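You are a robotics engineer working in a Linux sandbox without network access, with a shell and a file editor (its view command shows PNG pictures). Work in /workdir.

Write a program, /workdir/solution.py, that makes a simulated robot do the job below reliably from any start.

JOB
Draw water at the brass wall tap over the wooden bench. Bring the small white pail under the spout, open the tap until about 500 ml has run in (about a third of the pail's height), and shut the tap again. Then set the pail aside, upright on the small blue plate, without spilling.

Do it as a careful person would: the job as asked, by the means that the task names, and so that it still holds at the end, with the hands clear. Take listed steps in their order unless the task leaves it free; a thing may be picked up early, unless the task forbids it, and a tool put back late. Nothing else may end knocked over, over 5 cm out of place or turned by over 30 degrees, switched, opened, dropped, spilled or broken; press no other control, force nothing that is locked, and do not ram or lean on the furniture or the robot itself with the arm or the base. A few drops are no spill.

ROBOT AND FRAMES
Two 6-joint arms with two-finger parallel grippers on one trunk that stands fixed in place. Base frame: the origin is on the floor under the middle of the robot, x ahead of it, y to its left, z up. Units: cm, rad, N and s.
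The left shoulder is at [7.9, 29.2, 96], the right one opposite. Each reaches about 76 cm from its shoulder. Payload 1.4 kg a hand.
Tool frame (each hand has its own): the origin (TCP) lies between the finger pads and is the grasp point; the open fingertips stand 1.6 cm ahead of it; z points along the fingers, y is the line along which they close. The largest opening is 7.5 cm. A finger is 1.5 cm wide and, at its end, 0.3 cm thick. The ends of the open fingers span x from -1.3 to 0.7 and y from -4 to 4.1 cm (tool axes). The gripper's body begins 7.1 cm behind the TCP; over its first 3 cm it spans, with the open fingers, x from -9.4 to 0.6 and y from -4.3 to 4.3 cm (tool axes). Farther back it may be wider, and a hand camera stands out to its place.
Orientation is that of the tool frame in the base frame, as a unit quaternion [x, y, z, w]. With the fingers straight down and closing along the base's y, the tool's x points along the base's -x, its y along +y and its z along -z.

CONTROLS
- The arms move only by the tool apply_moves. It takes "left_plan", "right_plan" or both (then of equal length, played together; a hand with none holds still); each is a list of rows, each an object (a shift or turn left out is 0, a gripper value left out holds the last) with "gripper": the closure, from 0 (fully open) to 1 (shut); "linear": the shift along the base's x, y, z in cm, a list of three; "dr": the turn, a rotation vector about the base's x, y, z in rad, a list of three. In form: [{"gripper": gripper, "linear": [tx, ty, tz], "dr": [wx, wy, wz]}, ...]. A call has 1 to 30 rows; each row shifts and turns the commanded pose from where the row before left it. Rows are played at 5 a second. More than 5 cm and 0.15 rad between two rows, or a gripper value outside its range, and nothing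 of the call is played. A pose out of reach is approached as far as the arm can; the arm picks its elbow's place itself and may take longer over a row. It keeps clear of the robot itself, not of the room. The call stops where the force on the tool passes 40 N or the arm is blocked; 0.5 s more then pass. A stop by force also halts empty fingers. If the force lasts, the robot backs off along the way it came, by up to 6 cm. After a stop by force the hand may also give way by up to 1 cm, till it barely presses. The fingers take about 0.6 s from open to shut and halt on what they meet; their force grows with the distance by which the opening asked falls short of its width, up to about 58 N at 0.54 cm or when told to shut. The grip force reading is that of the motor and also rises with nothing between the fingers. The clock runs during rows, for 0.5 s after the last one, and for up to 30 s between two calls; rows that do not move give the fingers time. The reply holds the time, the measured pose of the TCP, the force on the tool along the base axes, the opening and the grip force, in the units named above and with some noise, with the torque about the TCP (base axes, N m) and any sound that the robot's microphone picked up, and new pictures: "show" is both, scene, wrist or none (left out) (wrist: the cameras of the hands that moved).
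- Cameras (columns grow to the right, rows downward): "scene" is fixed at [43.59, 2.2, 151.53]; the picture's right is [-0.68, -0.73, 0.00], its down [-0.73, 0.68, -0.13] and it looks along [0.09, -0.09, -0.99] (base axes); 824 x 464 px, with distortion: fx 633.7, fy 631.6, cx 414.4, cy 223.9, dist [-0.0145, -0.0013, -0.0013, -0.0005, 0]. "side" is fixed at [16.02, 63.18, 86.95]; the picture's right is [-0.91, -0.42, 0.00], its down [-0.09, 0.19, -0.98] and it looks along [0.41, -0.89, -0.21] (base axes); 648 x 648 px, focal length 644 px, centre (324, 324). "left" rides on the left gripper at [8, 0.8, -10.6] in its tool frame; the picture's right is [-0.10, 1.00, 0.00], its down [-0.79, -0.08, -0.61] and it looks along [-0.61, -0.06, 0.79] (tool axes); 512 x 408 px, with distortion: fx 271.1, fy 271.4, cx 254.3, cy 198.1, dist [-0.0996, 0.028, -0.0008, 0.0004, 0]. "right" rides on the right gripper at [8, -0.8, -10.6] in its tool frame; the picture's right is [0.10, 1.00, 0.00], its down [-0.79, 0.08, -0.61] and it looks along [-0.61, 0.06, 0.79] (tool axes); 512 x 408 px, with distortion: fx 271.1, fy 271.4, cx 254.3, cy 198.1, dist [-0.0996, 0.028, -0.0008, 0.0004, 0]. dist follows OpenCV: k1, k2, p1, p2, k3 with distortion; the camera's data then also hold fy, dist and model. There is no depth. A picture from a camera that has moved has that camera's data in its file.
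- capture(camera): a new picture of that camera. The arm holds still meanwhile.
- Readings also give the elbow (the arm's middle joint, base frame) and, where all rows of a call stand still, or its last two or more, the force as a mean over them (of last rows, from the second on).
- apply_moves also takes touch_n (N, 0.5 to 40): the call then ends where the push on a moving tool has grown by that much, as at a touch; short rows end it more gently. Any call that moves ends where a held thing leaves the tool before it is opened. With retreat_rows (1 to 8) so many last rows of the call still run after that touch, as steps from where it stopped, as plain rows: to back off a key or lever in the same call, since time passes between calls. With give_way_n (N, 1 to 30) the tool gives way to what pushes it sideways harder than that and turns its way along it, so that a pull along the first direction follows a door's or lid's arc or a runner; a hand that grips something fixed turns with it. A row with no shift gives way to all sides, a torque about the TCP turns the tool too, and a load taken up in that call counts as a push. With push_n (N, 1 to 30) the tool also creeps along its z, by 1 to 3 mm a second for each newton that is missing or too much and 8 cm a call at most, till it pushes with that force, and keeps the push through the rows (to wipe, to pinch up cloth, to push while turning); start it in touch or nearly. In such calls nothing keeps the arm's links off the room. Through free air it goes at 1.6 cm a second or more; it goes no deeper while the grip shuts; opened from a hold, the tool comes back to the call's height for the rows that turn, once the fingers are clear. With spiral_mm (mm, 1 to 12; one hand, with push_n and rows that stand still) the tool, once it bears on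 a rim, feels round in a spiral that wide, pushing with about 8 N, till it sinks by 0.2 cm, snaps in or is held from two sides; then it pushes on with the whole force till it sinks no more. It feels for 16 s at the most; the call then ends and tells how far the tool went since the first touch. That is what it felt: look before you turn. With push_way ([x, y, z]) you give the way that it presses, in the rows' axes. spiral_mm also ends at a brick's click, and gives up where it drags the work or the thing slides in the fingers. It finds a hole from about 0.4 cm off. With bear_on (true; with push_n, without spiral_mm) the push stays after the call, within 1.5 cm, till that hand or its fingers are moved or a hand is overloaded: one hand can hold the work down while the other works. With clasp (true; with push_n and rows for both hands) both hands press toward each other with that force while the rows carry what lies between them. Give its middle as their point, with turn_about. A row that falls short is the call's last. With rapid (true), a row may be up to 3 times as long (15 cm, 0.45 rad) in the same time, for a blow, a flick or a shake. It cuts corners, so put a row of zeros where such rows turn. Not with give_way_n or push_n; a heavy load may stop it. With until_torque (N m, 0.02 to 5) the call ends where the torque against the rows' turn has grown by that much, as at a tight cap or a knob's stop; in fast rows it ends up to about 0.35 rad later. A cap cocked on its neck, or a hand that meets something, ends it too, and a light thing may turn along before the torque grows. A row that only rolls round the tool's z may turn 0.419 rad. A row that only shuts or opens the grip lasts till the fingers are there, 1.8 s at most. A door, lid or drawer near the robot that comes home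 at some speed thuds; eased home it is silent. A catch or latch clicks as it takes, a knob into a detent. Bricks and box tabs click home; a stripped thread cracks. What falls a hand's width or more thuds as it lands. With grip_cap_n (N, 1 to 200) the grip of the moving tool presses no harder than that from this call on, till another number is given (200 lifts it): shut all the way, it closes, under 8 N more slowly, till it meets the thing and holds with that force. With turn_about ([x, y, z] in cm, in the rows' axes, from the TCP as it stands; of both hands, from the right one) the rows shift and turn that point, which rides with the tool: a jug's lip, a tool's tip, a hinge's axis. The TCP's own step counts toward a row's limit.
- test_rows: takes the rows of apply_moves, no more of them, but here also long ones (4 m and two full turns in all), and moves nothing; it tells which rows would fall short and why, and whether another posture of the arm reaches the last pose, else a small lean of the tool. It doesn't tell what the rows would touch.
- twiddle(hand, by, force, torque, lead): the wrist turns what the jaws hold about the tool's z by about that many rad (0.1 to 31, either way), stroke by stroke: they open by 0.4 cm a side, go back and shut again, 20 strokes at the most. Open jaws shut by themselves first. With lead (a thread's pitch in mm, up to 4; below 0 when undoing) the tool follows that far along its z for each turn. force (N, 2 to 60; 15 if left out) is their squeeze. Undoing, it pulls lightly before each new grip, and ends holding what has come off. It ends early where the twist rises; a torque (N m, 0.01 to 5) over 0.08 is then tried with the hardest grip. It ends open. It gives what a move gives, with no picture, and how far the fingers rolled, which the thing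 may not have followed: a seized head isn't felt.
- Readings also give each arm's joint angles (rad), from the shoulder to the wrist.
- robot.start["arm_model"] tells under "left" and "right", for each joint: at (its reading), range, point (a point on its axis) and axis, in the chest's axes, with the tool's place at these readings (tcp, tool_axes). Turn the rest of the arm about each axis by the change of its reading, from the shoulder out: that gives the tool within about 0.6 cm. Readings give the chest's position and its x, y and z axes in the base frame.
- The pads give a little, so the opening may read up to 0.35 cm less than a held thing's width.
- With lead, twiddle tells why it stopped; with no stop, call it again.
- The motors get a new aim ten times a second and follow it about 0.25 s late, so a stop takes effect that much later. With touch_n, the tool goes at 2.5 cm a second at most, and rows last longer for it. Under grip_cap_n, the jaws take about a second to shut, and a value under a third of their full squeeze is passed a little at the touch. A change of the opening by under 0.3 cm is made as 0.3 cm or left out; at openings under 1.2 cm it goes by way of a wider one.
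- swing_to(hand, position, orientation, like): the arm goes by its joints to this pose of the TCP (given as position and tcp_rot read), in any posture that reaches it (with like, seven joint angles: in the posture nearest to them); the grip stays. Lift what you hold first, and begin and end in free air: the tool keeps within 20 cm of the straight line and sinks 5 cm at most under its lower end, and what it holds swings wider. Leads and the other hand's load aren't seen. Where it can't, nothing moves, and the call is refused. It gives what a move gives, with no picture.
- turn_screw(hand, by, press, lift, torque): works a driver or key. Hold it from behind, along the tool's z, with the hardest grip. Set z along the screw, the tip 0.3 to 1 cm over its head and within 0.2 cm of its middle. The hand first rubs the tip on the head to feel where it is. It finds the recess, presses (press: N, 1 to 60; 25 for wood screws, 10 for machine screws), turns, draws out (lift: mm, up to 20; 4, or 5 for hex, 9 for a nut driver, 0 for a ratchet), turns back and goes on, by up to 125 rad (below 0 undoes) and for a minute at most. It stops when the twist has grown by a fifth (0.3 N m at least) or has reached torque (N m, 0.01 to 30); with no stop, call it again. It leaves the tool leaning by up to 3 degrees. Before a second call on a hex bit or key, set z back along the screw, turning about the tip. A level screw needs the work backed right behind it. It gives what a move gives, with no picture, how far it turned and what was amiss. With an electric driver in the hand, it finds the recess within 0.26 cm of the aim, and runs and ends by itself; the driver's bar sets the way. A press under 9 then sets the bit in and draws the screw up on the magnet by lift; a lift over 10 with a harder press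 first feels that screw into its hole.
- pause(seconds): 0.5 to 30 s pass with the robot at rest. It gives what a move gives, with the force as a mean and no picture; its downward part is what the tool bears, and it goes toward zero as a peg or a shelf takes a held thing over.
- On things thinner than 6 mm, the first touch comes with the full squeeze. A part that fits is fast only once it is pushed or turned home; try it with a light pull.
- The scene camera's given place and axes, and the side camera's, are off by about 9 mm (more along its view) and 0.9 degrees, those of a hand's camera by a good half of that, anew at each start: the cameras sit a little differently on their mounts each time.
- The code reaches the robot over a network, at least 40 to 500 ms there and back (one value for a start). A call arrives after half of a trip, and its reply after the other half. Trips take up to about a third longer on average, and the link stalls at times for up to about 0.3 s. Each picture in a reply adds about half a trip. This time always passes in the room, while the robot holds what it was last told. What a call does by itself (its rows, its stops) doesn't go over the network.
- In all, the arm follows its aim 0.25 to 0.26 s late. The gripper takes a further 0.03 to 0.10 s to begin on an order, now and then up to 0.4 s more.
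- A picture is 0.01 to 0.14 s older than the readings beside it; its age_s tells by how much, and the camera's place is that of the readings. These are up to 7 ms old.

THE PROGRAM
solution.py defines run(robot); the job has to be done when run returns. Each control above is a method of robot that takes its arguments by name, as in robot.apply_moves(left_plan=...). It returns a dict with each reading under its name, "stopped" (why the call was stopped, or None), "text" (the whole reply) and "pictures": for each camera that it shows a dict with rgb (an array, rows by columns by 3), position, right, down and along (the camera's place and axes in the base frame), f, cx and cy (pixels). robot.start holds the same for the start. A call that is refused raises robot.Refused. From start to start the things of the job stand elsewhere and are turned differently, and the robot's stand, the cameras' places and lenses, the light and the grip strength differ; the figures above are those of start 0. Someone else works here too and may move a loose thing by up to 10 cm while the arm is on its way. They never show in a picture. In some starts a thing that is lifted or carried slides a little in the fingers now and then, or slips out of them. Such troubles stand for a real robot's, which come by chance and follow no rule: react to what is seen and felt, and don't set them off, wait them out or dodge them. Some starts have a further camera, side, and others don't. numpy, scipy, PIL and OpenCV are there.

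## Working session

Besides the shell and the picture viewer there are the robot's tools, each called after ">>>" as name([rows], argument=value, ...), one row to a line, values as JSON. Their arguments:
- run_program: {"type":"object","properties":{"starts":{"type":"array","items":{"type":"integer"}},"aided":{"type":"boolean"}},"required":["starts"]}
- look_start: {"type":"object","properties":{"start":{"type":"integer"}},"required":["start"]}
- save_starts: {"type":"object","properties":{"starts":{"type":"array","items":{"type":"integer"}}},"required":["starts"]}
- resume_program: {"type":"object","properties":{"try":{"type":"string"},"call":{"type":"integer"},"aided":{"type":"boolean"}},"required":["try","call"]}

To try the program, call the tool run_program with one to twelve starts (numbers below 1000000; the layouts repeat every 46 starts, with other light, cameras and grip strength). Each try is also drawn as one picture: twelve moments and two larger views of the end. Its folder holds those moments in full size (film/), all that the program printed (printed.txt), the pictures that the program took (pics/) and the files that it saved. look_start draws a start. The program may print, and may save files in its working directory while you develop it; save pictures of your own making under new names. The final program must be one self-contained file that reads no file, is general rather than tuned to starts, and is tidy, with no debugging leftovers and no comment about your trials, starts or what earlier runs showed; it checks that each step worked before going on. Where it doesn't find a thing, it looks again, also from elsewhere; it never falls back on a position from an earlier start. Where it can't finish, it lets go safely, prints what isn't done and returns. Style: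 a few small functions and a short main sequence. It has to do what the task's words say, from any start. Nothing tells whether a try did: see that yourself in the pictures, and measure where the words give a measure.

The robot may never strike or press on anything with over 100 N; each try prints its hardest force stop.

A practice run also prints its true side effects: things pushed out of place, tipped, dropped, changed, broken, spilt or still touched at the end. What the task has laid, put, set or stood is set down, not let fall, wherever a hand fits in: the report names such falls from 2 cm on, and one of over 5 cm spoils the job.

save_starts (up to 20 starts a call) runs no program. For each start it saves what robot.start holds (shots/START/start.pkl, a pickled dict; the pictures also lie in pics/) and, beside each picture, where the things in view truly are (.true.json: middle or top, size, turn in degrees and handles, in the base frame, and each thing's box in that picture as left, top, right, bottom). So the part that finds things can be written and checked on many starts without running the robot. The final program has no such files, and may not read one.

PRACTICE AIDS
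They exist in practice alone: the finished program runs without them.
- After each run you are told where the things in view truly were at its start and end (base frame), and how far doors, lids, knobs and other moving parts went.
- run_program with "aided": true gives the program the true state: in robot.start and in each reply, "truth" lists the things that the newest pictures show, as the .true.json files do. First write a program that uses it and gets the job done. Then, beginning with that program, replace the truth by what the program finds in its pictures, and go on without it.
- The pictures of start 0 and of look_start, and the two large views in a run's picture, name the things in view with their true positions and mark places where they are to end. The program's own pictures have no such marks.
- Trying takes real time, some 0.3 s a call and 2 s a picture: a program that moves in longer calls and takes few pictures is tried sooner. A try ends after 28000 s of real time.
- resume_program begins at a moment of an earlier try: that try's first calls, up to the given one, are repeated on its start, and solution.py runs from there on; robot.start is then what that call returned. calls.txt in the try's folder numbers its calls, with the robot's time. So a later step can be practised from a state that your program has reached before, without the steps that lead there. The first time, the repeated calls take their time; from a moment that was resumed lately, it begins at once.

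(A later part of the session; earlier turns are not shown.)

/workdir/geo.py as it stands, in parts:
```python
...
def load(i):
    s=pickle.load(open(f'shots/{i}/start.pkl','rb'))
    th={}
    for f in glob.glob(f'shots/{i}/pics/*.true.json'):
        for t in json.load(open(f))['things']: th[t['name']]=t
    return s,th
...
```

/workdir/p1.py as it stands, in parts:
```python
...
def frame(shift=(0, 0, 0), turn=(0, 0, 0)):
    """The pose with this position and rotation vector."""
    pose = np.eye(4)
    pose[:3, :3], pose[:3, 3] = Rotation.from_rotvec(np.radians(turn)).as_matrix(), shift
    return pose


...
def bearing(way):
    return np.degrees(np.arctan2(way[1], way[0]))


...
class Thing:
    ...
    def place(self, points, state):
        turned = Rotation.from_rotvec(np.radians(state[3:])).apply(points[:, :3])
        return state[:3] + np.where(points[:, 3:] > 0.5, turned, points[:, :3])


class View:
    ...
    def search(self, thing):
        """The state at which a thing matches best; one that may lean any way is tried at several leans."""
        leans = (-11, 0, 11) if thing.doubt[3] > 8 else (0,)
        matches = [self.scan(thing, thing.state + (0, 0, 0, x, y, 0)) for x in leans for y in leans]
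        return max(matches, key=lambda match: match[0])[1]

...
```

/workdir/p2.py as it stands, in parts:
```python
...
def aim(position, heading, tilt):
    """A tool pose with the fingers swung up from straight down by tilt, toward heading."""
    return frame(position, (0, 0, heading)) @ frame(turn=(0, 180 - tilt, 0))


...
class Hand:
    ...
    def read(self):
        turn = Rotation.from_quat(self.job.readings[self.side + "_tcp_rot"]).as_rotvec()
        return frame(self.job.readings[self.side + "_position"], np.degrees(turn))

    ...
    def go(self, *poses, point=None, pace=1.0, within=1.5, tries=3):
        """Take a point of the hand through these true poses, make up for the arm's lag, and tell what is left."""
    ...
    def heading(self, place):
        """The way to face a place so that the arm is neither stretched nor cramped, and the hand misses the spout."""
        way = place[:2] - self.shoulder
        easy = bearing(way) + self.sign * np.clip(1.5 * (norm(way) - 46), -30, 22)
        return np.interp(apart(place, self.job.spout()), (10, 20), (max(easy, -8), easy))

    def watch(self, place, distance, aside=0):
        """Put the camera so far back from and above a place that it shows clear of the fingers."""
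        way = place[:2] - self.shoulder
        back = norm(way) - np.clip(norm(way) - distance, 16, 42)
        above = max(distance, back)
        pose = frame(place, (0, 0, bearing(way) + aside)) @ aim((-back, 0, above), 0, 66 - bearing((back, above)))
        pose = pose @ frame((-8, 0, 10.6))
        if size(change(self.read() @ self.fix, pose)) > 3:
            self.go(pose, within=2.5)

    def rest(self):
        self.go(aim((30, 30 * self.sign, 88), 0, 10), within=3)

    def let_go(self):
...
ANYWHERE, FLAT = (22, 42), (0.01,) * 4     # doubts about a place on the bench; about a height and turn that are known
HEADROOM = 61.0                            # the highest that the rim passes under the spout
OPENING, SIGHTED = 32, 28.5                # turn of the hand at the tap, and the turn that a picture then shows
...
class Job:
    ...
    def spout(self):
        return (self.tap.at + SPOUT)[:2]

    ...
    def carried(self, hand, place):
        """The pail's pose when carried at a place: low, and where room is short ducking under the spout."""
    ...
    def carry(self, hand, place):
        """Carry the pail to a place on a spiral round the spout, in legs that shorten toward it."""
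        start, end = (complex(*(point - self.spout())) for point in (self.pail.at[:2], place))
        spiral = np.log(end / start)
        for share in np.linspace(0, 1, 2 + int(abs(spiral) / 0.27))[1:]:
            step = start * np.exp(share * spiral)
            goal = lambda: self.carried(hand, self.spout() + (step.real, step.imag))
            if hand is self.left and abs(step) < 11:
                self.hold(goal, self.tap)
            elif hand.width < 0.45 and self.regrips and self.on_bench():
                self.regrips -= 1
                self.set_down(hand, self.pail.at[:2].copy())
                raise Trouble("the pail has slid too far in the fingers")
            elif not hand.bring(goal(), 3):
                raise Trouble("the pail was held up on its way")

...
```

```bash
cd /workdir && cat > mapv.py <<'EOF'
import pickle,re,sys,numpy as np,collections
M=pickle.load(open(sys.argv[1],'rb'))
xs=sorted({k[0] for k in M}); ys=sorted({k[1] for k in M}); hs=sorted({k[2] for k in M})
why=collections.Counter()
def code(t):
    if 'every row' in t: return '.'
    m=re.search(r'short: row ([\d, ]+) \(row \d+: ([^;]*);',t)
    if not m: return '?'
    why[m[2]]+=1
    return ('B' if 'body' in m[2] else 'J' if 'joint' in m[2] else 'O')+m[1].replace(', ','')
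print(' '*16+''.join('%-9d'%h for h in hs))
for x in xs:
    for y in ys:
        way=np.array([x-7.9,y+29.2]); easy=np.degrees(np.arctan2(way[1],way[0]))-np.clip(1.5*(np.hypot(*way)-46),-30,22)
        print('%3d %4d e%4.0f  '%(x,y,easy)+''.join('%-9s'%code(M[x,y,h]) for h in hs))
    print()
print(why)
EOF
python mapv.py runs/060_start30/map.pkl
```

```text
                -20      -10      0        10       20       30       40       50       60       70       80       90       
 30  -52 e -25  B12345678B8       B8       B8       B8       B8       .        J7       J345678  J12345678J12345678J12345678
 30  -47 e -12  B12345678B12345678B12345678B8       B8       B8       .        J7       J4567    J345678  J12345678J12345678
 30  -42 e  -0  B12345678B12345678B12345678B12345678B8       B8       B8       .        J7       J34567   J345678  J12345678
 30  -36 e  13  B12345678B12345678B12345678B12345678B12345678B8       B8       .        .        J7       J345678  J345678  
 30  -30 e  28  B12345678B12345678B12345678B12345678B12345678B78      B8       .        .        .        J7       J4567    
 30  -22 e  48  B12345678B12345678B12345678B12345678B12345678B345678  B78      .        .        .        .        .        
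 30  -12 e  65  B12345678B12345678B12345678B12345678B12345678B345678  J45678   J7       .        .        .        .        

 33  -52 e -24  B12345678B8       B8       B8       B8       .        .        J7       J34567   J345678  J12345678J12345678
 33  -47 e -12  B12345678B12345678B8       B8       B8       .        .        .        J7       J345678  J12345678J12345678
 33  -42 e  -0  B12345678B12345678B12345678B8       B8       .        .        .        J7       J4567    J345678  J12345678
 33  -36 e  15  B12345678B12345678B12345678B45678   B8       .        .        .        .        J7       J4567    J345678  
 33  -30 e  28  B12345678B12345678B12345678B345678  B78      .        .        .        .        .        J7       J7       
 33  -22 e  46  B12345678B12345678B12345678B345678  J345678  J45678   .        .        .        .        .        .        
 33  -12 e  58  B12345678B12345678B12345678B345678  J345678  J45678   J4567    .        .        .        .        .        

 36  -52 e -24  B8       B8       B8       .        .        .        .        .        J4567    J345678  J12345678J12345678
 36  -47 e -13  B78      B8       B8       .        .        .        .        .        J7       J34567   J345678  J12345678
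 36  -42 e  -2  B345678  B78      B78      .        .        .        .        .        .        J7       J345678  J2345678 
 36  -36 e  12  B345678  B345678  J4678    B78      .        .        .        .        .        .        J7       J345678  
 36  -30 e  25  B345678  B345678  J345678  J45678   B7       .        .        .        .        .        .        J7       
 36  -22 e  40  B345678  B345678  J345678  J345678  J45678   .        .        .        .        .        .        .        
 36  -12 e  51  B345678  B345678  B345678  J345678  J45678   J4567    .        .        .        .        .        .        

 40  -52 e -25  .        .        .        .        .        .        .        O6       O34567   O34567   J12345678J12345678
 40  -47 e -15  B78      .        .        .        .        .        .        .        .        J4567    J345678  J12345678
 40  -42 e  -5  J78      B78      .        .        .        .        .        .        .        J7       J34567   J345678  
 40  -36 e   8  J45678   J45678   B7       .        .        .        .        .        .        .        J7       J345678  
 40  -30 e  19  J345678  J45678   J45678   .        .        .        .        .        .        .        .        J7       
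 40  -22 e  32  J345678  J345678  J45678   J4567    J7       .        .        .        .        .        .        .        
 40  -12 e  43  B78      J78      J45678   J4567    J7       .        .        .        .        .        .        .        

 44  -52 e -27  .        .        .        .        .        .        .        O34567   O34567   J12345678J12345678J12345678
 44  -47 e -18  .        .        .        .        .        .        .        .        O4567    O34567   O345678  J12345678
 44  -42 e  -8  .        .        .        .        .        .        .        .        .        O467     J34567   J345678  
 44  -36 e   3  J7       J7       .        .        .        .        .        .        .        .        O67      J34567   
 44  -30 e  14  J4567    J467     J7       .        .        .        .        .        .        .        .        O47      
 44  -22 e  25  J7       J4567    J7       J7       .        .        .        .        .        .        .        .        
 44  -12 e  34  .        .        J7       J7       .        .        .        .        .        .        .        .        

Counter({"the arm would meet the robot's body": 103, 'joint 6 at its end (1 is at the shoulder)': 64, 'joint 4 at its end (1 is at the shoulder)': 45, "the arm can't take that pose from this posture": 11, 'joint 4, 6 at its end (1 is at the shoulder)': 2})
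```

```bash
cd /workdir && grep -h "out of reach" runs/04[4-9]*/log.txt runs/05*/log.txt | sed -E 's/.*(left|right) hand out of reach.*\(row [0-9]+: ([^;]*);.*/\1 \2/' | sort | uniq -c | sort -rn | head -20; grep -c "other arm" runs/0[45]*/log.txt | grep -v ":0"; grep -c "robot's body" runs/0[345]*/log.txt | grep -v ":0"
```

```text
    133 left the arm would meet the other arm
    106 left the arm can't take that pose from this posture
     72 left joint 4 at its end (1 is at the shoulder)
     46 right the arm would meet the other arm
      3 right the arm is stretched
      2 right joint 2 at its end (1 is at the shoulder)
runs/043_start41/log.txt:8
runs/044_start41/log.txt:40
runs/045_start7/log.txt:3
runs/047_start15/log.txt:88
runs/049_start26/log.txt:6
runs/050_start201/log.txt:6
runs/055_start12/log.txt:3
runs/055_start16/log.txt:4
runs/055_start2/log.txt:1
runs/055_start5/log.txt:3
runs/055_start7/log.txt:6
runs/056_start5/log.txt:19
```

```bash
cd /workdir && for r in 049_start26 050_start201 055_start12 055_start7 056_start5; do echo == $r; grep -B1 -A1 "other arm" runs/$r/log.txt | sed -E 's/ +/ /g; s/\[ /[/g; s/approached as far as the arm can//' | cut -c1-220 | head -14; done; for r in runs/04[7-9]* runs/05*; do [ -f $r/log.txt ] && n=$(grep -c "can't take\|at its end" $r/log.txt) && [ $n -gt 0 ] && echo $r $n; done
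```

```text
== 049_start26
 166 l grip 4.5 -> 4.45 0.1
 TEXT 167 None ['left hand out of reach, : row 8 (row 8: the arm would meet the other arm; short by 0.8 cm and 0.0 rad)']
 167 l t310.9 let_go<secure<work to [49.84 4.31 71.18] err [0.2 0.19 -2.19] [-0.4 1.1 -0.4] F [4.8, -3.1, -2.6] w 4.46 el 1.318 ht 22/35 lag [-0.4 0. -0.5 -0.4 1. -0.4] 
 TEXT 168 None ['left hand out of reach, : row 2 (row 2: the arm would meet the other arm; short by 0.8 cm and 0.0 rad)']
 168 l t312.0 let_go<secure<work to [49.84 4.31 71.18] err [0.12 0.2 -2.07] [-0.4 1.1 -0.4] F [5.0, -2.7, -2.7] w 4.46 el 1.321 ht 22/35 lag [-0.4 0. -0.5 -0.4 1. -0.4] 
 TEXT 169 None ['left hand out of reach, : row 1 (row 1: the arm would meet the other arm; short by 0.5 cm and 0.0 rad)']
 169 l t312.9 let_go<secure<work to [49.84 4.31 71.18] err [0.12 0.2 -2.07] [-0.4 1.1 -0.4] F [4.9, -2.1, -2.9] w 4.46 el 1.321 ht 22/35 lag [-0.4 0. -0.5 -0.4 1. -0.4] 
 170 l grip 7.5 -> 7.46 0.1
 TEXT 171 None ['left hand out of reach, : row 2 (row 2: the arm would meet the other arm; short by 1.1 cm and 0.017 rad)']
 171 l t315.2 rest<locate<work to [27.15 29.79 88.99] err [22.68 -25.2 -19.95] [14.4 -23. 0.6] F [4.4, -4.1, -2.2] w 7.46 el 1.326 ht 23/35 lag [-0.4 0. -0.4 -0.5 1. -0.4] 
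 TEXT 172 None ['left hand out of reach, : row 1 (row 1: the arm would meet the other arm; short by 0.5 cm and 0.0 rad)']
 172 l t316.1 rest<locate<work to [27.15 29.79 88.99] err [22.68 -25.2 -19.95] [14.4 -23. 0.6] F [4.7, -2.9, -2.0] w 7.46 el 1.326 ht 23/35 lag [-0.4 0. -0.4 -0.5 1. -0.4] 
 TEXT 173 None ['left hand out of reach, : row 1 (row 1: the arm would meet the other arm; short by 0.4 cm and 0.0 rad)']
 173 l t317.0 rest<locate<work to [27.15 29.79 88.99] err [22.67 -25.2 -19.95] [14.4 -23. 0.6] F [4.7, -2.9, -2.8] w 7.46 el 1.326 ht 23/35 lag [-0.4 0. -0.4 -0.5 1. -0.4] 
== 050_start201
 95 r grip 4.5 -> 4.52 0.0
 TEXT 96 None ['right hand out of reach, : row 6 (row 6: the arm would meet the other arm; short by 0.8 cm and 0.0 rad)']
 96 r t182.4 let_go<work_tap<fill<w to [49.56 5.75 80.02] err [1.55 -0.3 -2.45] [0.1 0.8 0.2] F [3.4, 3.3, -5.2] w 4.52 el 1.67 ht -2/70 lag [-0.1 -0.1 -0.3 0.2 0.6 0.3] 
 TEXT 97 None ['right hand out of reach, : row 1 (row 1: the arm would meet the other arm; short by 0.5 cm and 0.0 rad)']
 97 r t183.3 let_go<work_tap<fill<w to [49.56 5.75 80.02] err [1.55 -0.3 -2.48] [0.1 0.8 0.3] F [3.2, 2.6, -4.1] w 4.52 el 1.67 ht -2/70 lag [-0.1 -0.1 -0.3 0.2 0.6 0.3] 
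 TEXT 98 None ['right hand out of reach, : row 1 (row 1: the arm would meet the other arm; short by 0.4 cm and 0.0 rad)']
 98 r t184.3 let_go<work_tap<fill<w to [49.56 5.75 80.02] err [1.54 -0.3 -2.48] [0.1 0.8 0.3] F [3.1, 2.9, -3.3] w 4.52 el 1.67 ht -2/70 lag [-0.1 -0.1 -0.3 0.2 0.6 0.3] 
--
 118 r grip 4.5 -> 4.5 0.1
 TEXT 119 None ['right hand out of reach, : row 6 (row 6: the arm would meet the other arm; short by 0.6 cm and 0.0 rad)']
 119 r t222.3 let_go<work_tap<fill<w to [49.55 5.46 80.09] err [1.28 -0.19 -2.07] [0.3 0.5 0.2] F [4.0, 3.2, -3.2] w 4.5 el 1.691 ht -1/70 lag [0. -0.2 -1.3 0.7 0.9 0.2] 
 TEXT 120 None ['right hand out of reach, : row 2 (row 2: the arm would meet the other arm; short by 0.8 cm and 0.0 rad)']
 120 r t223.4 let_go<work_tap<fill<w to [49.55 5.46 80.09] err [1.27 -0.19 -2.08] [0.3 0.5 0.2] F [3.8, 3.2, -3.4] w 4.5 el 1.691 ht -1/70 lag [0. -0.2 -1.3 0.7 0.9 0.2] 
 TEXT 121 None ['right hand out of reach, : row 1 (row 1: the arm would meet the other arm; short by 0.3 cm and 0.0 rad)']
== 055_start12
 71 r grip 4.5 -> 4.52 0.0
 TEXT 72 None ['right hand out of reach, : row 7 (row 7: the arm would meet the other arm; short by 0.3 cm and 0.0 rad)']
 72 r t121.3 _fo<let_go<work_tap<_w to [55.63 7.24 79.65] err [0.21 -0.56 -2.22] [-1.2 1. -0.6] F [5.5, 4.8, -3.0] w 4.52 el 1.1 ht -14/68 lag [-1.4 -2.9 -2.8 -10.2 5.2 0.4] 
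 TEXT 73 None ['right hand out of reach, : row 2 (row 2: the arm would meet the other arm; short by 0.8 cm and 0.017 rad)']
 73 r t122.4 _fo<let_go<work_tap<_w to [55.63 7.24 79.65] err [0.2 -0.56 -2.23] [-1.2 1. -0.6] F [5.8, 4.5, -3.3] w 4.52 el 1.1 ht -14/68 lag [-1.4 -2.9 -2.8 -10.2 5.2 0.4] 
 TEXT 74 None ['right hand out of reach, : row 1 (row 1: the arm would meet the other arm; short by 0.4 cm and 0.0 rad)']
 74 r t123.2 _fo<let_go<work_tap<_w to [55.63 7.24 79.65] err [0.2 -0.55 -2.22] [-1.2 1. -0.6] F [3.9, 4.2, -3.3] w 4.52 el 1.1 ht -14/68 lag [-1.4 -2.9 -2.8 -10.2 5.2 0.4] 
== 055_start7
 100 r grip 4.5 -> 4.53 0.0
 TEXT 101 None ['right hand out of reach, : row 4 (row 4: the arm would meet the other arm; short by 1.5 cm and 0.0 rad)']
 101 r t172.0 _fo<let_go<work_tap<_w to [49.32 7.68 80.28] err [3.9 -1.13 -4.83] [0.4 0.7 0.4] F [4.3, 3.3, -3.8] w 4.53 el 1.265 ht -15/71 lag [0.3 0.3 0. 0.8 0.1 -1. ] 
 TEXT 102 None ['right hand out of reach, : row 2 (row 2: the arm would meet the other arm; short by 0.9 cm and 0.0 rad)']
 102 r t173.0 _fo<let_go<work_tap<_w to [49.32 7.68 80.28] err [3.85 -1.18 -4.84] [0.3 0.7 0.5] F [4.4, 4.2, -2.9] w 4.53 el 1.269 ht -15/71 lag [0.3 0.3 0. 0.8 0.1 -1. ] 
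 TEXT 103 None ['right hand out of reach, : row 1 (row 1: the arm would meet the other arm; short by 0.4 cm and 0.0 rad)']
 103 r t173.8 _fo<let_go<work_tap<_w to [49.32 7.68 80.28] err [3.86 -1.15 -4.8 ] [0.3 0.7 0.5] F [3.6, 3.2, -3.5] w 4.53 el 1.269 ht -15/71 lag [0.3 0.3 0. 0.8 0.1 -1. ] 
--
 124 r grip 4.5 -> 4.52 0.0
 TEXT 125 None ['right hand out of reach, : row 7 (row 7: the arm would meet the other arm; short by 0.9 cm and 0.0 rad)']
 125 r t210.0 _fo<let_go<work_tap<_w to [49.46 6.15 80.74] err [1.05 -0.61 -2.27] [-0.1 1. -0. ] F [3.4, 3.2, -4.1] w 4.52 el 1.705 ht -1/71 lag [0.3 -0.3 -1.4 0.5 1.5 -0.7] 
 TEXT 126 None ['right hand out of reach, : row 1 (row 1: the arm would meet the other arm; short by 0.4 cm and 0.0 rad)']
 126 r t210.8 _fo<let_go<work_tap<_w to [49.46 6.15 80.74] err [1.04 -0.61 -2.27] [-0.1 1. -0. ] F [2.9, 2.4, -2.2] w 4.52 el 1.705 ht -1/71 lag [0.3 -0.3 -1.4 0.5 1.5 -0.7] 
 TEXT 127 None ['right hand out of reach, : row 1 (row 1: the arm would meet the other arm; short by 0.4 cm and 0.0 rad)']
== 056_start5
 98 r grip 4.5 -> 4.47 0.1
 TEXT 99 None ['right hand out of reach, : row 3 (row 3: the arm would meet the other arm; short by 0.8 cm and 0.0 rad)']
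 99 r t161.0 _fo<let_go<work_tap<_w to [54.61 2.89 80.38] err [3.99 -1.85 -6.25] [-0.5 1.1 0.3] F [3.7, 3.1, -4.1] w 4.47 el 1.243 ht -17/71 lag [-0.1 -0.1 -0.4 0.2 0.6 0.2] 
 TEXT 100 None ['right hand out of reach, : row 2 (row 2: the arm would meet the other arm; short by 1.0 cm and 0.0 rad)']
 100 r t162.0 _fo<let_go<work_tap<_w to [54.61 2.89 80.38] err [3.97 -1.86 -5.98] [-0.5 1. 0.4] F [4.0, 3.1, -2.7] w 4.47 el 1.248 ht -17/71 lag [-0.1 -0.1 -0.4 0.2 0.6 0.2] 
 TEXT 101 None ['right hand out of reach, : row 1 (row 1: the arm would meet the other arm; short by 0.4 cm and 0.0 rad)']
 101 r t162.8 _fo<let_go<work_tap<_w to [54.61 2.89 80.38] err [3.97 -1.86 -5.97] [-0.5 1. 0.4] F [5.1, 2.5, -2.2] w 4.47 el 1.248 ht -17/71 lag [-0.1 -0.1 -0.4 0.2 0.6 0.2] 
 102 r grip 7.5 -> 7.48 0.0
 TEXT 103 None ['right hand out of reach, : row 3 (row 3: the arm would meet the other arm; short by 0.9 cm and 0.052 rad)']
 103 r t165.0 _fo<watch<check_shut<f to [46.5 -7.85 84.75] err [11.45 8.67 -9.67] [5.5 -48.1 -42.7] F [4.8, 3.5, -3.4] w 7.48 el 1.309 ht -16/70 lag [-0. -0.1 -0.5 0.2 0.6 0.2] 
 TEXT 104 None ['right hand out of reach, : row 2 (row 2: the arm would meet the other arm; short by 0.5 cm and 0.035 rad)']
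 104 r t166.0 _fo<watch<check_shut<f to [46.5 -7.85 84.75] err [11.45 8.67 -9.56] [5.6 -47.6 -42.4] F [3.6, 3.6, -3.4] w 7.48 el 1.311 ht -15/69 lag [-0. -0.1 -0.5 0.2 0.6 0.2] 
 TEXT 105 None ['right hand out of reach, : row 2 (row 2: the arm would meet the other arm; short by 0.5 cm and 0.035 rad)']
 105 r t167.0 _fo<watch<check_shut<f to [46.5 -7.85 84.75] err [11.45 8.67 -9.55] [5.6 -47.6 -42.4] F [4.0, 2.4, -3.8] w 7.48 el 1.311 ht -15/69 lag [-0. -0.1 -0.5 0.2 0.6 0.2] 
runs/047_start15 170
runs/048_start105 1
runs/049_start23 1
runs/050_start13 3
runs/050_start212 3
runs/055_start16 1
runs/056_start5 1
```

```bash
cd /workdir && ls shots/30 shots/30/pics | head -20; python - <<'EOF'
import json,glob
seen=set()
for f in sorted(glob.glob('shots/*/pics/*true.json')+glob.glob('shots/*/*true.json')):
    d=json.load(open(f)); ts=d if isinstance(d,list) else d.get('things',d)
    n=f.split('/')[1]
    try:
        b=[t for t in ts if 'bench' in t['name']]; tap=[t for t in ts if t['name']=='tap head']
    except Exception as e: print(f,type(d),list(d)[:5]); break
    if b and tap and n not in seen:
        seen.add(n); print(n,{k:v for k,v in b[0].items() if k in('centre','size','top','middle')},tap[0].get('centre'))
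EOF
```

```text
shots/30:
pics
start.pkl

shots/30/pics:
000_left.json
000_left.png
000_left.true.json
000_right.json
000_right.png
000_right.true.json
000_scene.json
000_scene.png
000_scene.true.json
000_side.json
000_side.png
000_side.true.json
```

```bash
cd /workdir && python - <<'EOF'
import pickle,glob
seen={}
for f in sorted(glob.glob('runs/05*/log.pkl')):
    L=pickle.load(open(f,'rb'))
    for e in L:
        t=e['truth']
        b=[v for k,v in t.items() if 'bench' in k]
        if b and 'tap head' in t:
            seen[f.split('start')[1].split('/')[0]]=(b[0],t['tap head']['centre']); break
for k,(b,t) in seen.items(): print(k,{a:v for a,v in b.items() if a not in('box','name')},t)
EOF
grep -h "bench" runs/05*/printed.txt | head -3; cat shots/30/pics/000_scene.true.json | head -c 1500
```

```text
13 {'centre': [54.0, -6.5, 22.5], 'size': [101.2, 35.0, 45.0], 'yaw': -90.0, 'tilt': 0, 'foot_top_z': [0.0, 45.0]} [69.1, 0.0, 73.5]
146 {'centre': [49.0, 2.1, 22.5], 'size': [101.2, 35.0, 45.0], 'yaw': -90.0, 'tilt': 0, 'foot_top_z': [0.0, 45.0]} [64.1, 5.0, 73.5]
15 {'centre': [54.0, -4.3, 22.5], 'size': [101.2, 35.0, 45.0], 'yaw': -90.0, 'tilt': 0, 'foot_top_z': [0.0, 45.0]} [69.1, 0.0, 73.5]
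157 {'centre': [54.0, -9.0, 22.5], 'size': [101.2, 35.0, 45.0], 'yaw': -90.0, 'tilt': 0, 'foot_top_z': [0.0, 45.0]} [69.1, 0.0, 73.5]
168 {'centre': [44.0, -13.9, 22.5], 'size': [101.2, 35.0, 45.0], 'yaw': -90.0, 'tilt': 0, 'foot_top_z': [0.0, 45.0]} [59.1, -5.0, 73.5]
179 {'centre': [54.0, -12.6, 22.5], 'size': [101.2, 35.0, 45.0], 'yaw': -90.0, 'tilt': 0, 'foot_top_z': [0.0, 45.0]} [69.1, 0.0, 73.5]
190 {'centre': [49.0, -8.4, 22.5], 'size': [101.2, 35.0, 45.0], 'yaw': -90.0, 'tilt': 0, 'foot_top_z': [0.0, 45.0]} [64.1, 5.0, 73.5]
201 {'centre': [44.0, 1.2, 22.5], 'size': [101.2, 35.0, 45.0], 'yaw': -90.0, 'tilt': 0, 'foot_top_z': [0.0, 45.0]} [59.1, 5.0, 73.5]
21 {'centre': [54.0, -9.8, 22.5], 'size': [101.2, 35.0, 45.0], 'yaw': -90.0, 'tilt': 0, 'foot_top_z': [0.0, 45.0]} [69.1, 0.0, 73.5]
212 {'centre': [49.0, -8.9, 22.5], 'size': [101.2, 35.0, 45.0], 'yaw': -90.0, 'tilt': 0, 'foot_top_z': [0.0, 45.0]} [64.1, 0.0, 73.5]
223 {'centre': [49.0, -8.1, 22.5], 'size': [101.2, 35.0, 45.0], 'yaw': -90.0, 'tilt': 0, 'foot_top_z': [0.0, 45.0]} [64.1, 0.0, 73.5]
3 {'centre': [54.0, -17.0, 22.5], 'size': [101.2, 35.0, 45.0], 'yaw': -90.0, 'tilt': 0, 'foot_top_z': [0.0, 45.0]} [69.1, 0.0, 73.5]
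5029 {'centre': [54.0, -4.3, 22.5], 'size': [101.2, 35.0, 45.0], 'yaw': -90.0, 'tilt': 0, 'foot_top_z': [0.0, 45.0]} [69.1, 0.0, 73.5]
107 {'centre': [54.0, -4.3, 22.5], 'size': [101.2, 35.0, 45.0], 'yaw': -90.0, 'tilt': 0, 'foot_top_z': [0.0, 45.0]} [69.1, 0.0, 73.5]
153 {'centre': [54.0, -4.3, 22.5], 'size': [101.2, 35.0, 45.0], 'yaw': -90.0, 'tilt': 0, 'foot_top_z': [0.0, 45.0]} [69.1, 0.0, 73.5]
16 {'centre': [54.0, -14.2, 22.5], 'size': [101.2, 35.0, 45.0], 'yaw': -90.0, 'tilt': 0, 'foot_top_z': [0.0, 45.0]} [69.1, 5.0, 73.5]
23 {'centre': [49.0, -6.2, 22.5], 'size': [101.2, 35.0, 45.0], 'yaw': -90.0, 'tilt': 0, 'foot_top_z': [0.0, 45.0]} [64.1, 0.0, 73.5]
26 {'centre': [49.0, -20.2, 22.5], 'size': [101.2, 35.0, 45.0], 'yaw': -90.0, 'tilt': 0, 'foot_top_z': [0.0, 45.0]} [64.1, -5.0, 73.5]
31 {'centre': [49.0, -4.1, 22.5], 'size': [101.2, 35.0, 45.0], 'yaw': -90.0, 'tilt': 0, 'foot_top_z': [0.0, 45.0]} [64.1, 5.0, 73.5]
39 {'centre': [49.0, -8.1, 22.5], 'size': [101.2, 35.0, 45.0], 'yaw': -90.0, 'tilt': 0, 'foot_top_z': [0.0, 45.0]} [64.1, 0.0, 73.5]
41 {'centre': [54.0, -12.6, 22.5], 'size': [101.2, 35.0, 45.0], 'yaw': -90.0, 'tilt': 0, 'foot_top_z': [0.0, 45.0]} [69.1, 0.0, 73.5]
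61 {'centre': [54.0, -4.3, 22.5], 'size': [101.2, 35.0, 45.0], 'yaw': -90.0, 'tilt': 0, 'foot_top_z': [0.0, 45.0]} [69.1, 0.0, 73.5]
90 {'centre': [54.0, 1.1, 22.5], 'size': [101.2, 35.0, 45.0], 'yaw': -90.0, 'tilt': 0, 'foot_top_z': [0.0, 45.0]} [69.1, 5.0, 73.5]
1 {'centre': [44.0, -5.8, 22.5], 'size': [101.2, 35.0, 45.0], 'yaw': -90.0, 'tilt': 0, 'foot_top_z': [0.0, 45.0]} [59.1, 0.0, 73.5]
10 {'centre': [49.0, -14.9, 22.5], 'size': [101.2, 35.0, 45.0], 'yaw': -90.0, 'tilt': 0, 'foot_top_z': [0.0, 45.0]} [64.1, 0.0, 73.5]
11 {'centre': [49.0, -16.6, 22.5], 'size': [101.2, 35.0, 45.0], 'yaw': -90.0, 'tilt': 0, 'foot_top_z': [0.0, 45.0]} [64.1, 0.0, 73.5]
12 {'centre': [49.0, 0.4, 22.5], 'size': [101.2, 35.0, 45.0], 'yaw': -90.0, 'tilt': 0, 'foot_top_z': [0.0, 45.0]} [64.1, 5.0, 73.5]
2 {'centre': [44.0, -19.9, 22.5], 'size': [101.2, 35.0, 45.0], 'yaw': -90.0, 'tilt': 0, 'foot_top_z': [0.0, 45.0]} [59.1, -5.0, 73.5]
5 {'centre': [49.0, -7.9, 22.5], 'size': [101.2, 35.0, 45.0], 'yaw': -90.0, 'tilt': 0, 'foot_top_z': [0.0, 45.0]} [64.1, 0.0, 73.5]
6 {'centre': [49.0, -8.4, 22.5], 'size': [101.2, 35.0, 45.0], 'yaw': -90.0, 'tilt': 0, 'foot_top_z': [0.0, 45.0]} [64.1, 5.0, 73.5]
7 {'centre': [44.0, -9.6, 22.5], 'size': [101.2, 35.0, 45.0], 'yaw': -90.0, 'tilt': 0, 'foot_top_z': [0.0, 45.0]} [59.1, 5.0, 73.5]
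8 {'centre': [49.0, 2.1, 22.5], 'size': [101.2, 35.0, 45.0], 'yaw': -90.0, 'tilt': 0, 'foot_top_z': [0.0, 45.0]} [64.1, 5.0, 73.5]
9 {'centre': [49.0, 1.7, 22.5], 'size': [101.2, 35.0, 45.0], 'yaw': -90.0, 'tilt': 0, 'foot_top_z': [0.0, 45.0]} [64.1, 5.0, 73.5]
0 {'centre': [54.0, -10.4, 22.5], 'size': [101.2, 35.0, 45.0], 'yaw': -90.0, 'tilt': 0, 'foot_top_z': [0.0, 45.0]} [69.1, 0.0, 73.5]
19 {'centre': [54.0, -9.0, 22.5], 'size': [101.2, 35.0, 45.0], 'yaw': -90.0, 'tilt': 0, 'foot_top_z': [0.0, 45.0]} [69.1, 0.0, 73.5]
5009 {'centre': [54.0, -12.6, 22.5], 'size': [101.2, 35.0, 45.0], 'yaw': -90.0, 'tilt': 0, 'foot_top_z': [0.0, 45.0]} [69.1, 0.0, 73.5]
6010 {'centre': [44.0, -13.9, 22.5], 'size': [101.2, 35.0, 45.0], 'yaw': -90.0, 'tilt': 0, 'foot_top_z': [0.0, 45.0]} [59.1, -5.0, 73.5]
{"time_s": 0.0, "things": [{"name": "small berry pail", "centre": [35.9, -34.6, 52.0], "size": [14.0, 14.0, 14.0], "yaw": -81.0, "tilt": 0, "foot_top_z": [45.0, 59.0], "box": [498, 188, 586, 275]}, {"name": "side plate", "centre": [39.3, -3.9, 46.2], "size": [18.0, 17.1, 2.4], "yaw": 25.0, "tilt": 0, "foot_top_z": [45.0, 47.3], "box": [326, 242, 421, 340]}, {"name": "shower flow control", "centre": [58.9, -27.5, 104.0], "handles": [[58.9, -26.9, 104.0]], "moves": "turns", "axis": [0.0, -1.0, 0.0], "pivot": [58.9, -30.0, 104.0], "now": 0.0, "shut_open": [0.0, 90.0]}, {"name": "tap head", "centre": [59.1, -5.0, 73.5], "handles": [[59.1, -5.0, 73.8]], "moves": "turns", "axis": [0.0, 0.0, 1.0], "pivot": [59.1, -5.0, 71.5], "now": 0.0, "shut_open": [0.0, 85.0], "box": [291, 120, 337, 163]}]}
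```

```bash
cd /workdir && python - <<'EOF'
s=open('p2.py').read()
def rep(a,b):
    global s
    assert s.count(a)==1,(a,s.count(a)); s=s.replace(a,b)
rep('''        """The way to face a place so that the arm is neither stretched nor cramped, and the hand misses the spout."""
        way = place[:2] - self.shoulder
        easy = bearing(way) + self.sign * np.clip(1.5 * (norm(way) - 46), -30, 22)
        return''','''        """The way to face a place so that the arm is not stretched, the wrist misses the trunk, the hand the spout."""
        way = place[:2] - self.shoulder
        inward = -self.sign * bearing(way) - np.clip(1.5 * (norm(way) - 46), -30, 22)
        easy = -self.sign * max(inward, np.interp(place[0], (30, 44, 52), (52, 21, -40)))
        return''')
rep('''    def watch(self, place, distance, aside=0):
''','''    def travel(self, pose):
        """Go to a pose in free air; if the robot is in its own way, first rise when cramped, or else draw back."""
        if self.go(pose, within=2.5) > 6:
            now = self.read() @ self.fix
            way = self.shoulder - now[:2, 3]
            risen = aim(now[:3, 3] + (3, 0, 10), bearing(now[:2, 2]), 15)
            self.go(risen if norm(way) < 40 else frame((*(8 * way / norm(way)), 0)) @ now, within=2.5)
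            self.go(pose, within=2.5)

    def watch(self, place, distance, aside=0):
''')
rep('''            self.go(pose, within=2.5)

    def rest(self):
        self.go(aim((30, 30 * self.sign, 88), 0, 10), within=3)
''','''            self.travel(pose)

    def rest(self):
        self.travel(aim((30, 30 * self.sign, 88), 0, 10))
''')
rep('''        """Carry the pail to a place on a spiral round the spout, in legs that shorten toward it."""
''','''        """Carry the pail to a place on a spiral round the spout, but over the bench, in legs that shorten toward it."""
''')
rep('''            goal = lambda: self.carried(hand, self.spout() + (step.real, step.imag))
''','''            offset = (max(step.real, min(start.real, end.real, BENCH_FRONT)), step.imag)
            goal = lambda: self.carried(hand, self.spout() + offset)
''')
rep('''HEADROOM = 61.0 ''','''BENCH_FRONT = -19                          # x from the spout up to which a dropped pail lands on the bench
HEADROOM = 61.0 ''')
open('p2.py','w').write(s)
EOF
awk 'length>120{print FILENAME": "FNR}' p1.py p2.py; cat p1.py p2.py dbg.py > solution.py; python -c "import ast;ast.parse(open('solution.py').read())"
```

```text
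(no output)
```

>>> resume_program(try="057_start6010", call=29, aided=true)

```text
start 6010: the program ran to its end; ended at 464 s after 215 calls; force stops 0; side effects: none; picture: runs/061_start6010/film.png
truly, at the start (base frame, cm): small berry pail middle [35.9, -34.6, 52.0], turned -81.0 degrees; side plate middle [39.3, -3.9, 46.2], turned 25.0 degrees; shower flow control middle [58.9, -27.5, 104.0], turned to 0.0 degrees (shut 0.0, open 90.0); tap head middle [59.1, -5.0, 73.5], turned to 0.0 degrees (shut 0.0, open 85.0); shower heat control middle [58.9, -52.5, 104.0], turned to 0.0 degrees (shut 0.0, open 180.0)
truly, at the end (base frame, cm): small berry pail middle [40.1, -5.3, 52.7], turned -66.0 degrees; side plate middle [39.9, -5.1, 46.2], turned 28.0 degrees; shower flow control middle [58.9, -27.5, 104.0], turned to 0.0 degrees (shut 0.0, open 90.0); tap head middle [59.1, -5.0, 73.5], turned to -0.0 degrees (shut 0.0, open 85.0); shower heat control middle [58.9, -52.5, 104.0], turned to 0.0 degrees (shut 0.0, open 180.0)
truly, parts that move: shower flow control turns from 0 (shut) to 90 (open) degrees: 0 at the start, 0 to 0 on the way, 0 at the end; tap head turns from 0 (shut) to 85 (open) degrees: 0 at the start, 0 to 31.5 on the way, -0 at the end; shower heat control turns from 0 (shut) to 180 (open) degrees: 0 at the start, 0 to 0 on the way, 0 at the end
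LEVEL angle seen 28.2 head 30.1 r 3.3 true 31.2 share 0.69
LEVEL head -1.9
LEVEL 12.9 s, timed 299, gauge 318 lean 10.1 off 11.6
LEVEL angle seen 27.0 head 29.5 r 3.5 true 30.2 share 0.68
LEVEL head -0.4
LEVEL 22.0 s, timed 510, gauge 479 lean 2.3 off 11.9
LEVEL 22.0 s, timed 510, gauge 523 lean 1.7 off 0.2
Done: the pail stands on the plate with about 510 ml.

real 675 s, cpu 27 s, 154 MB
```

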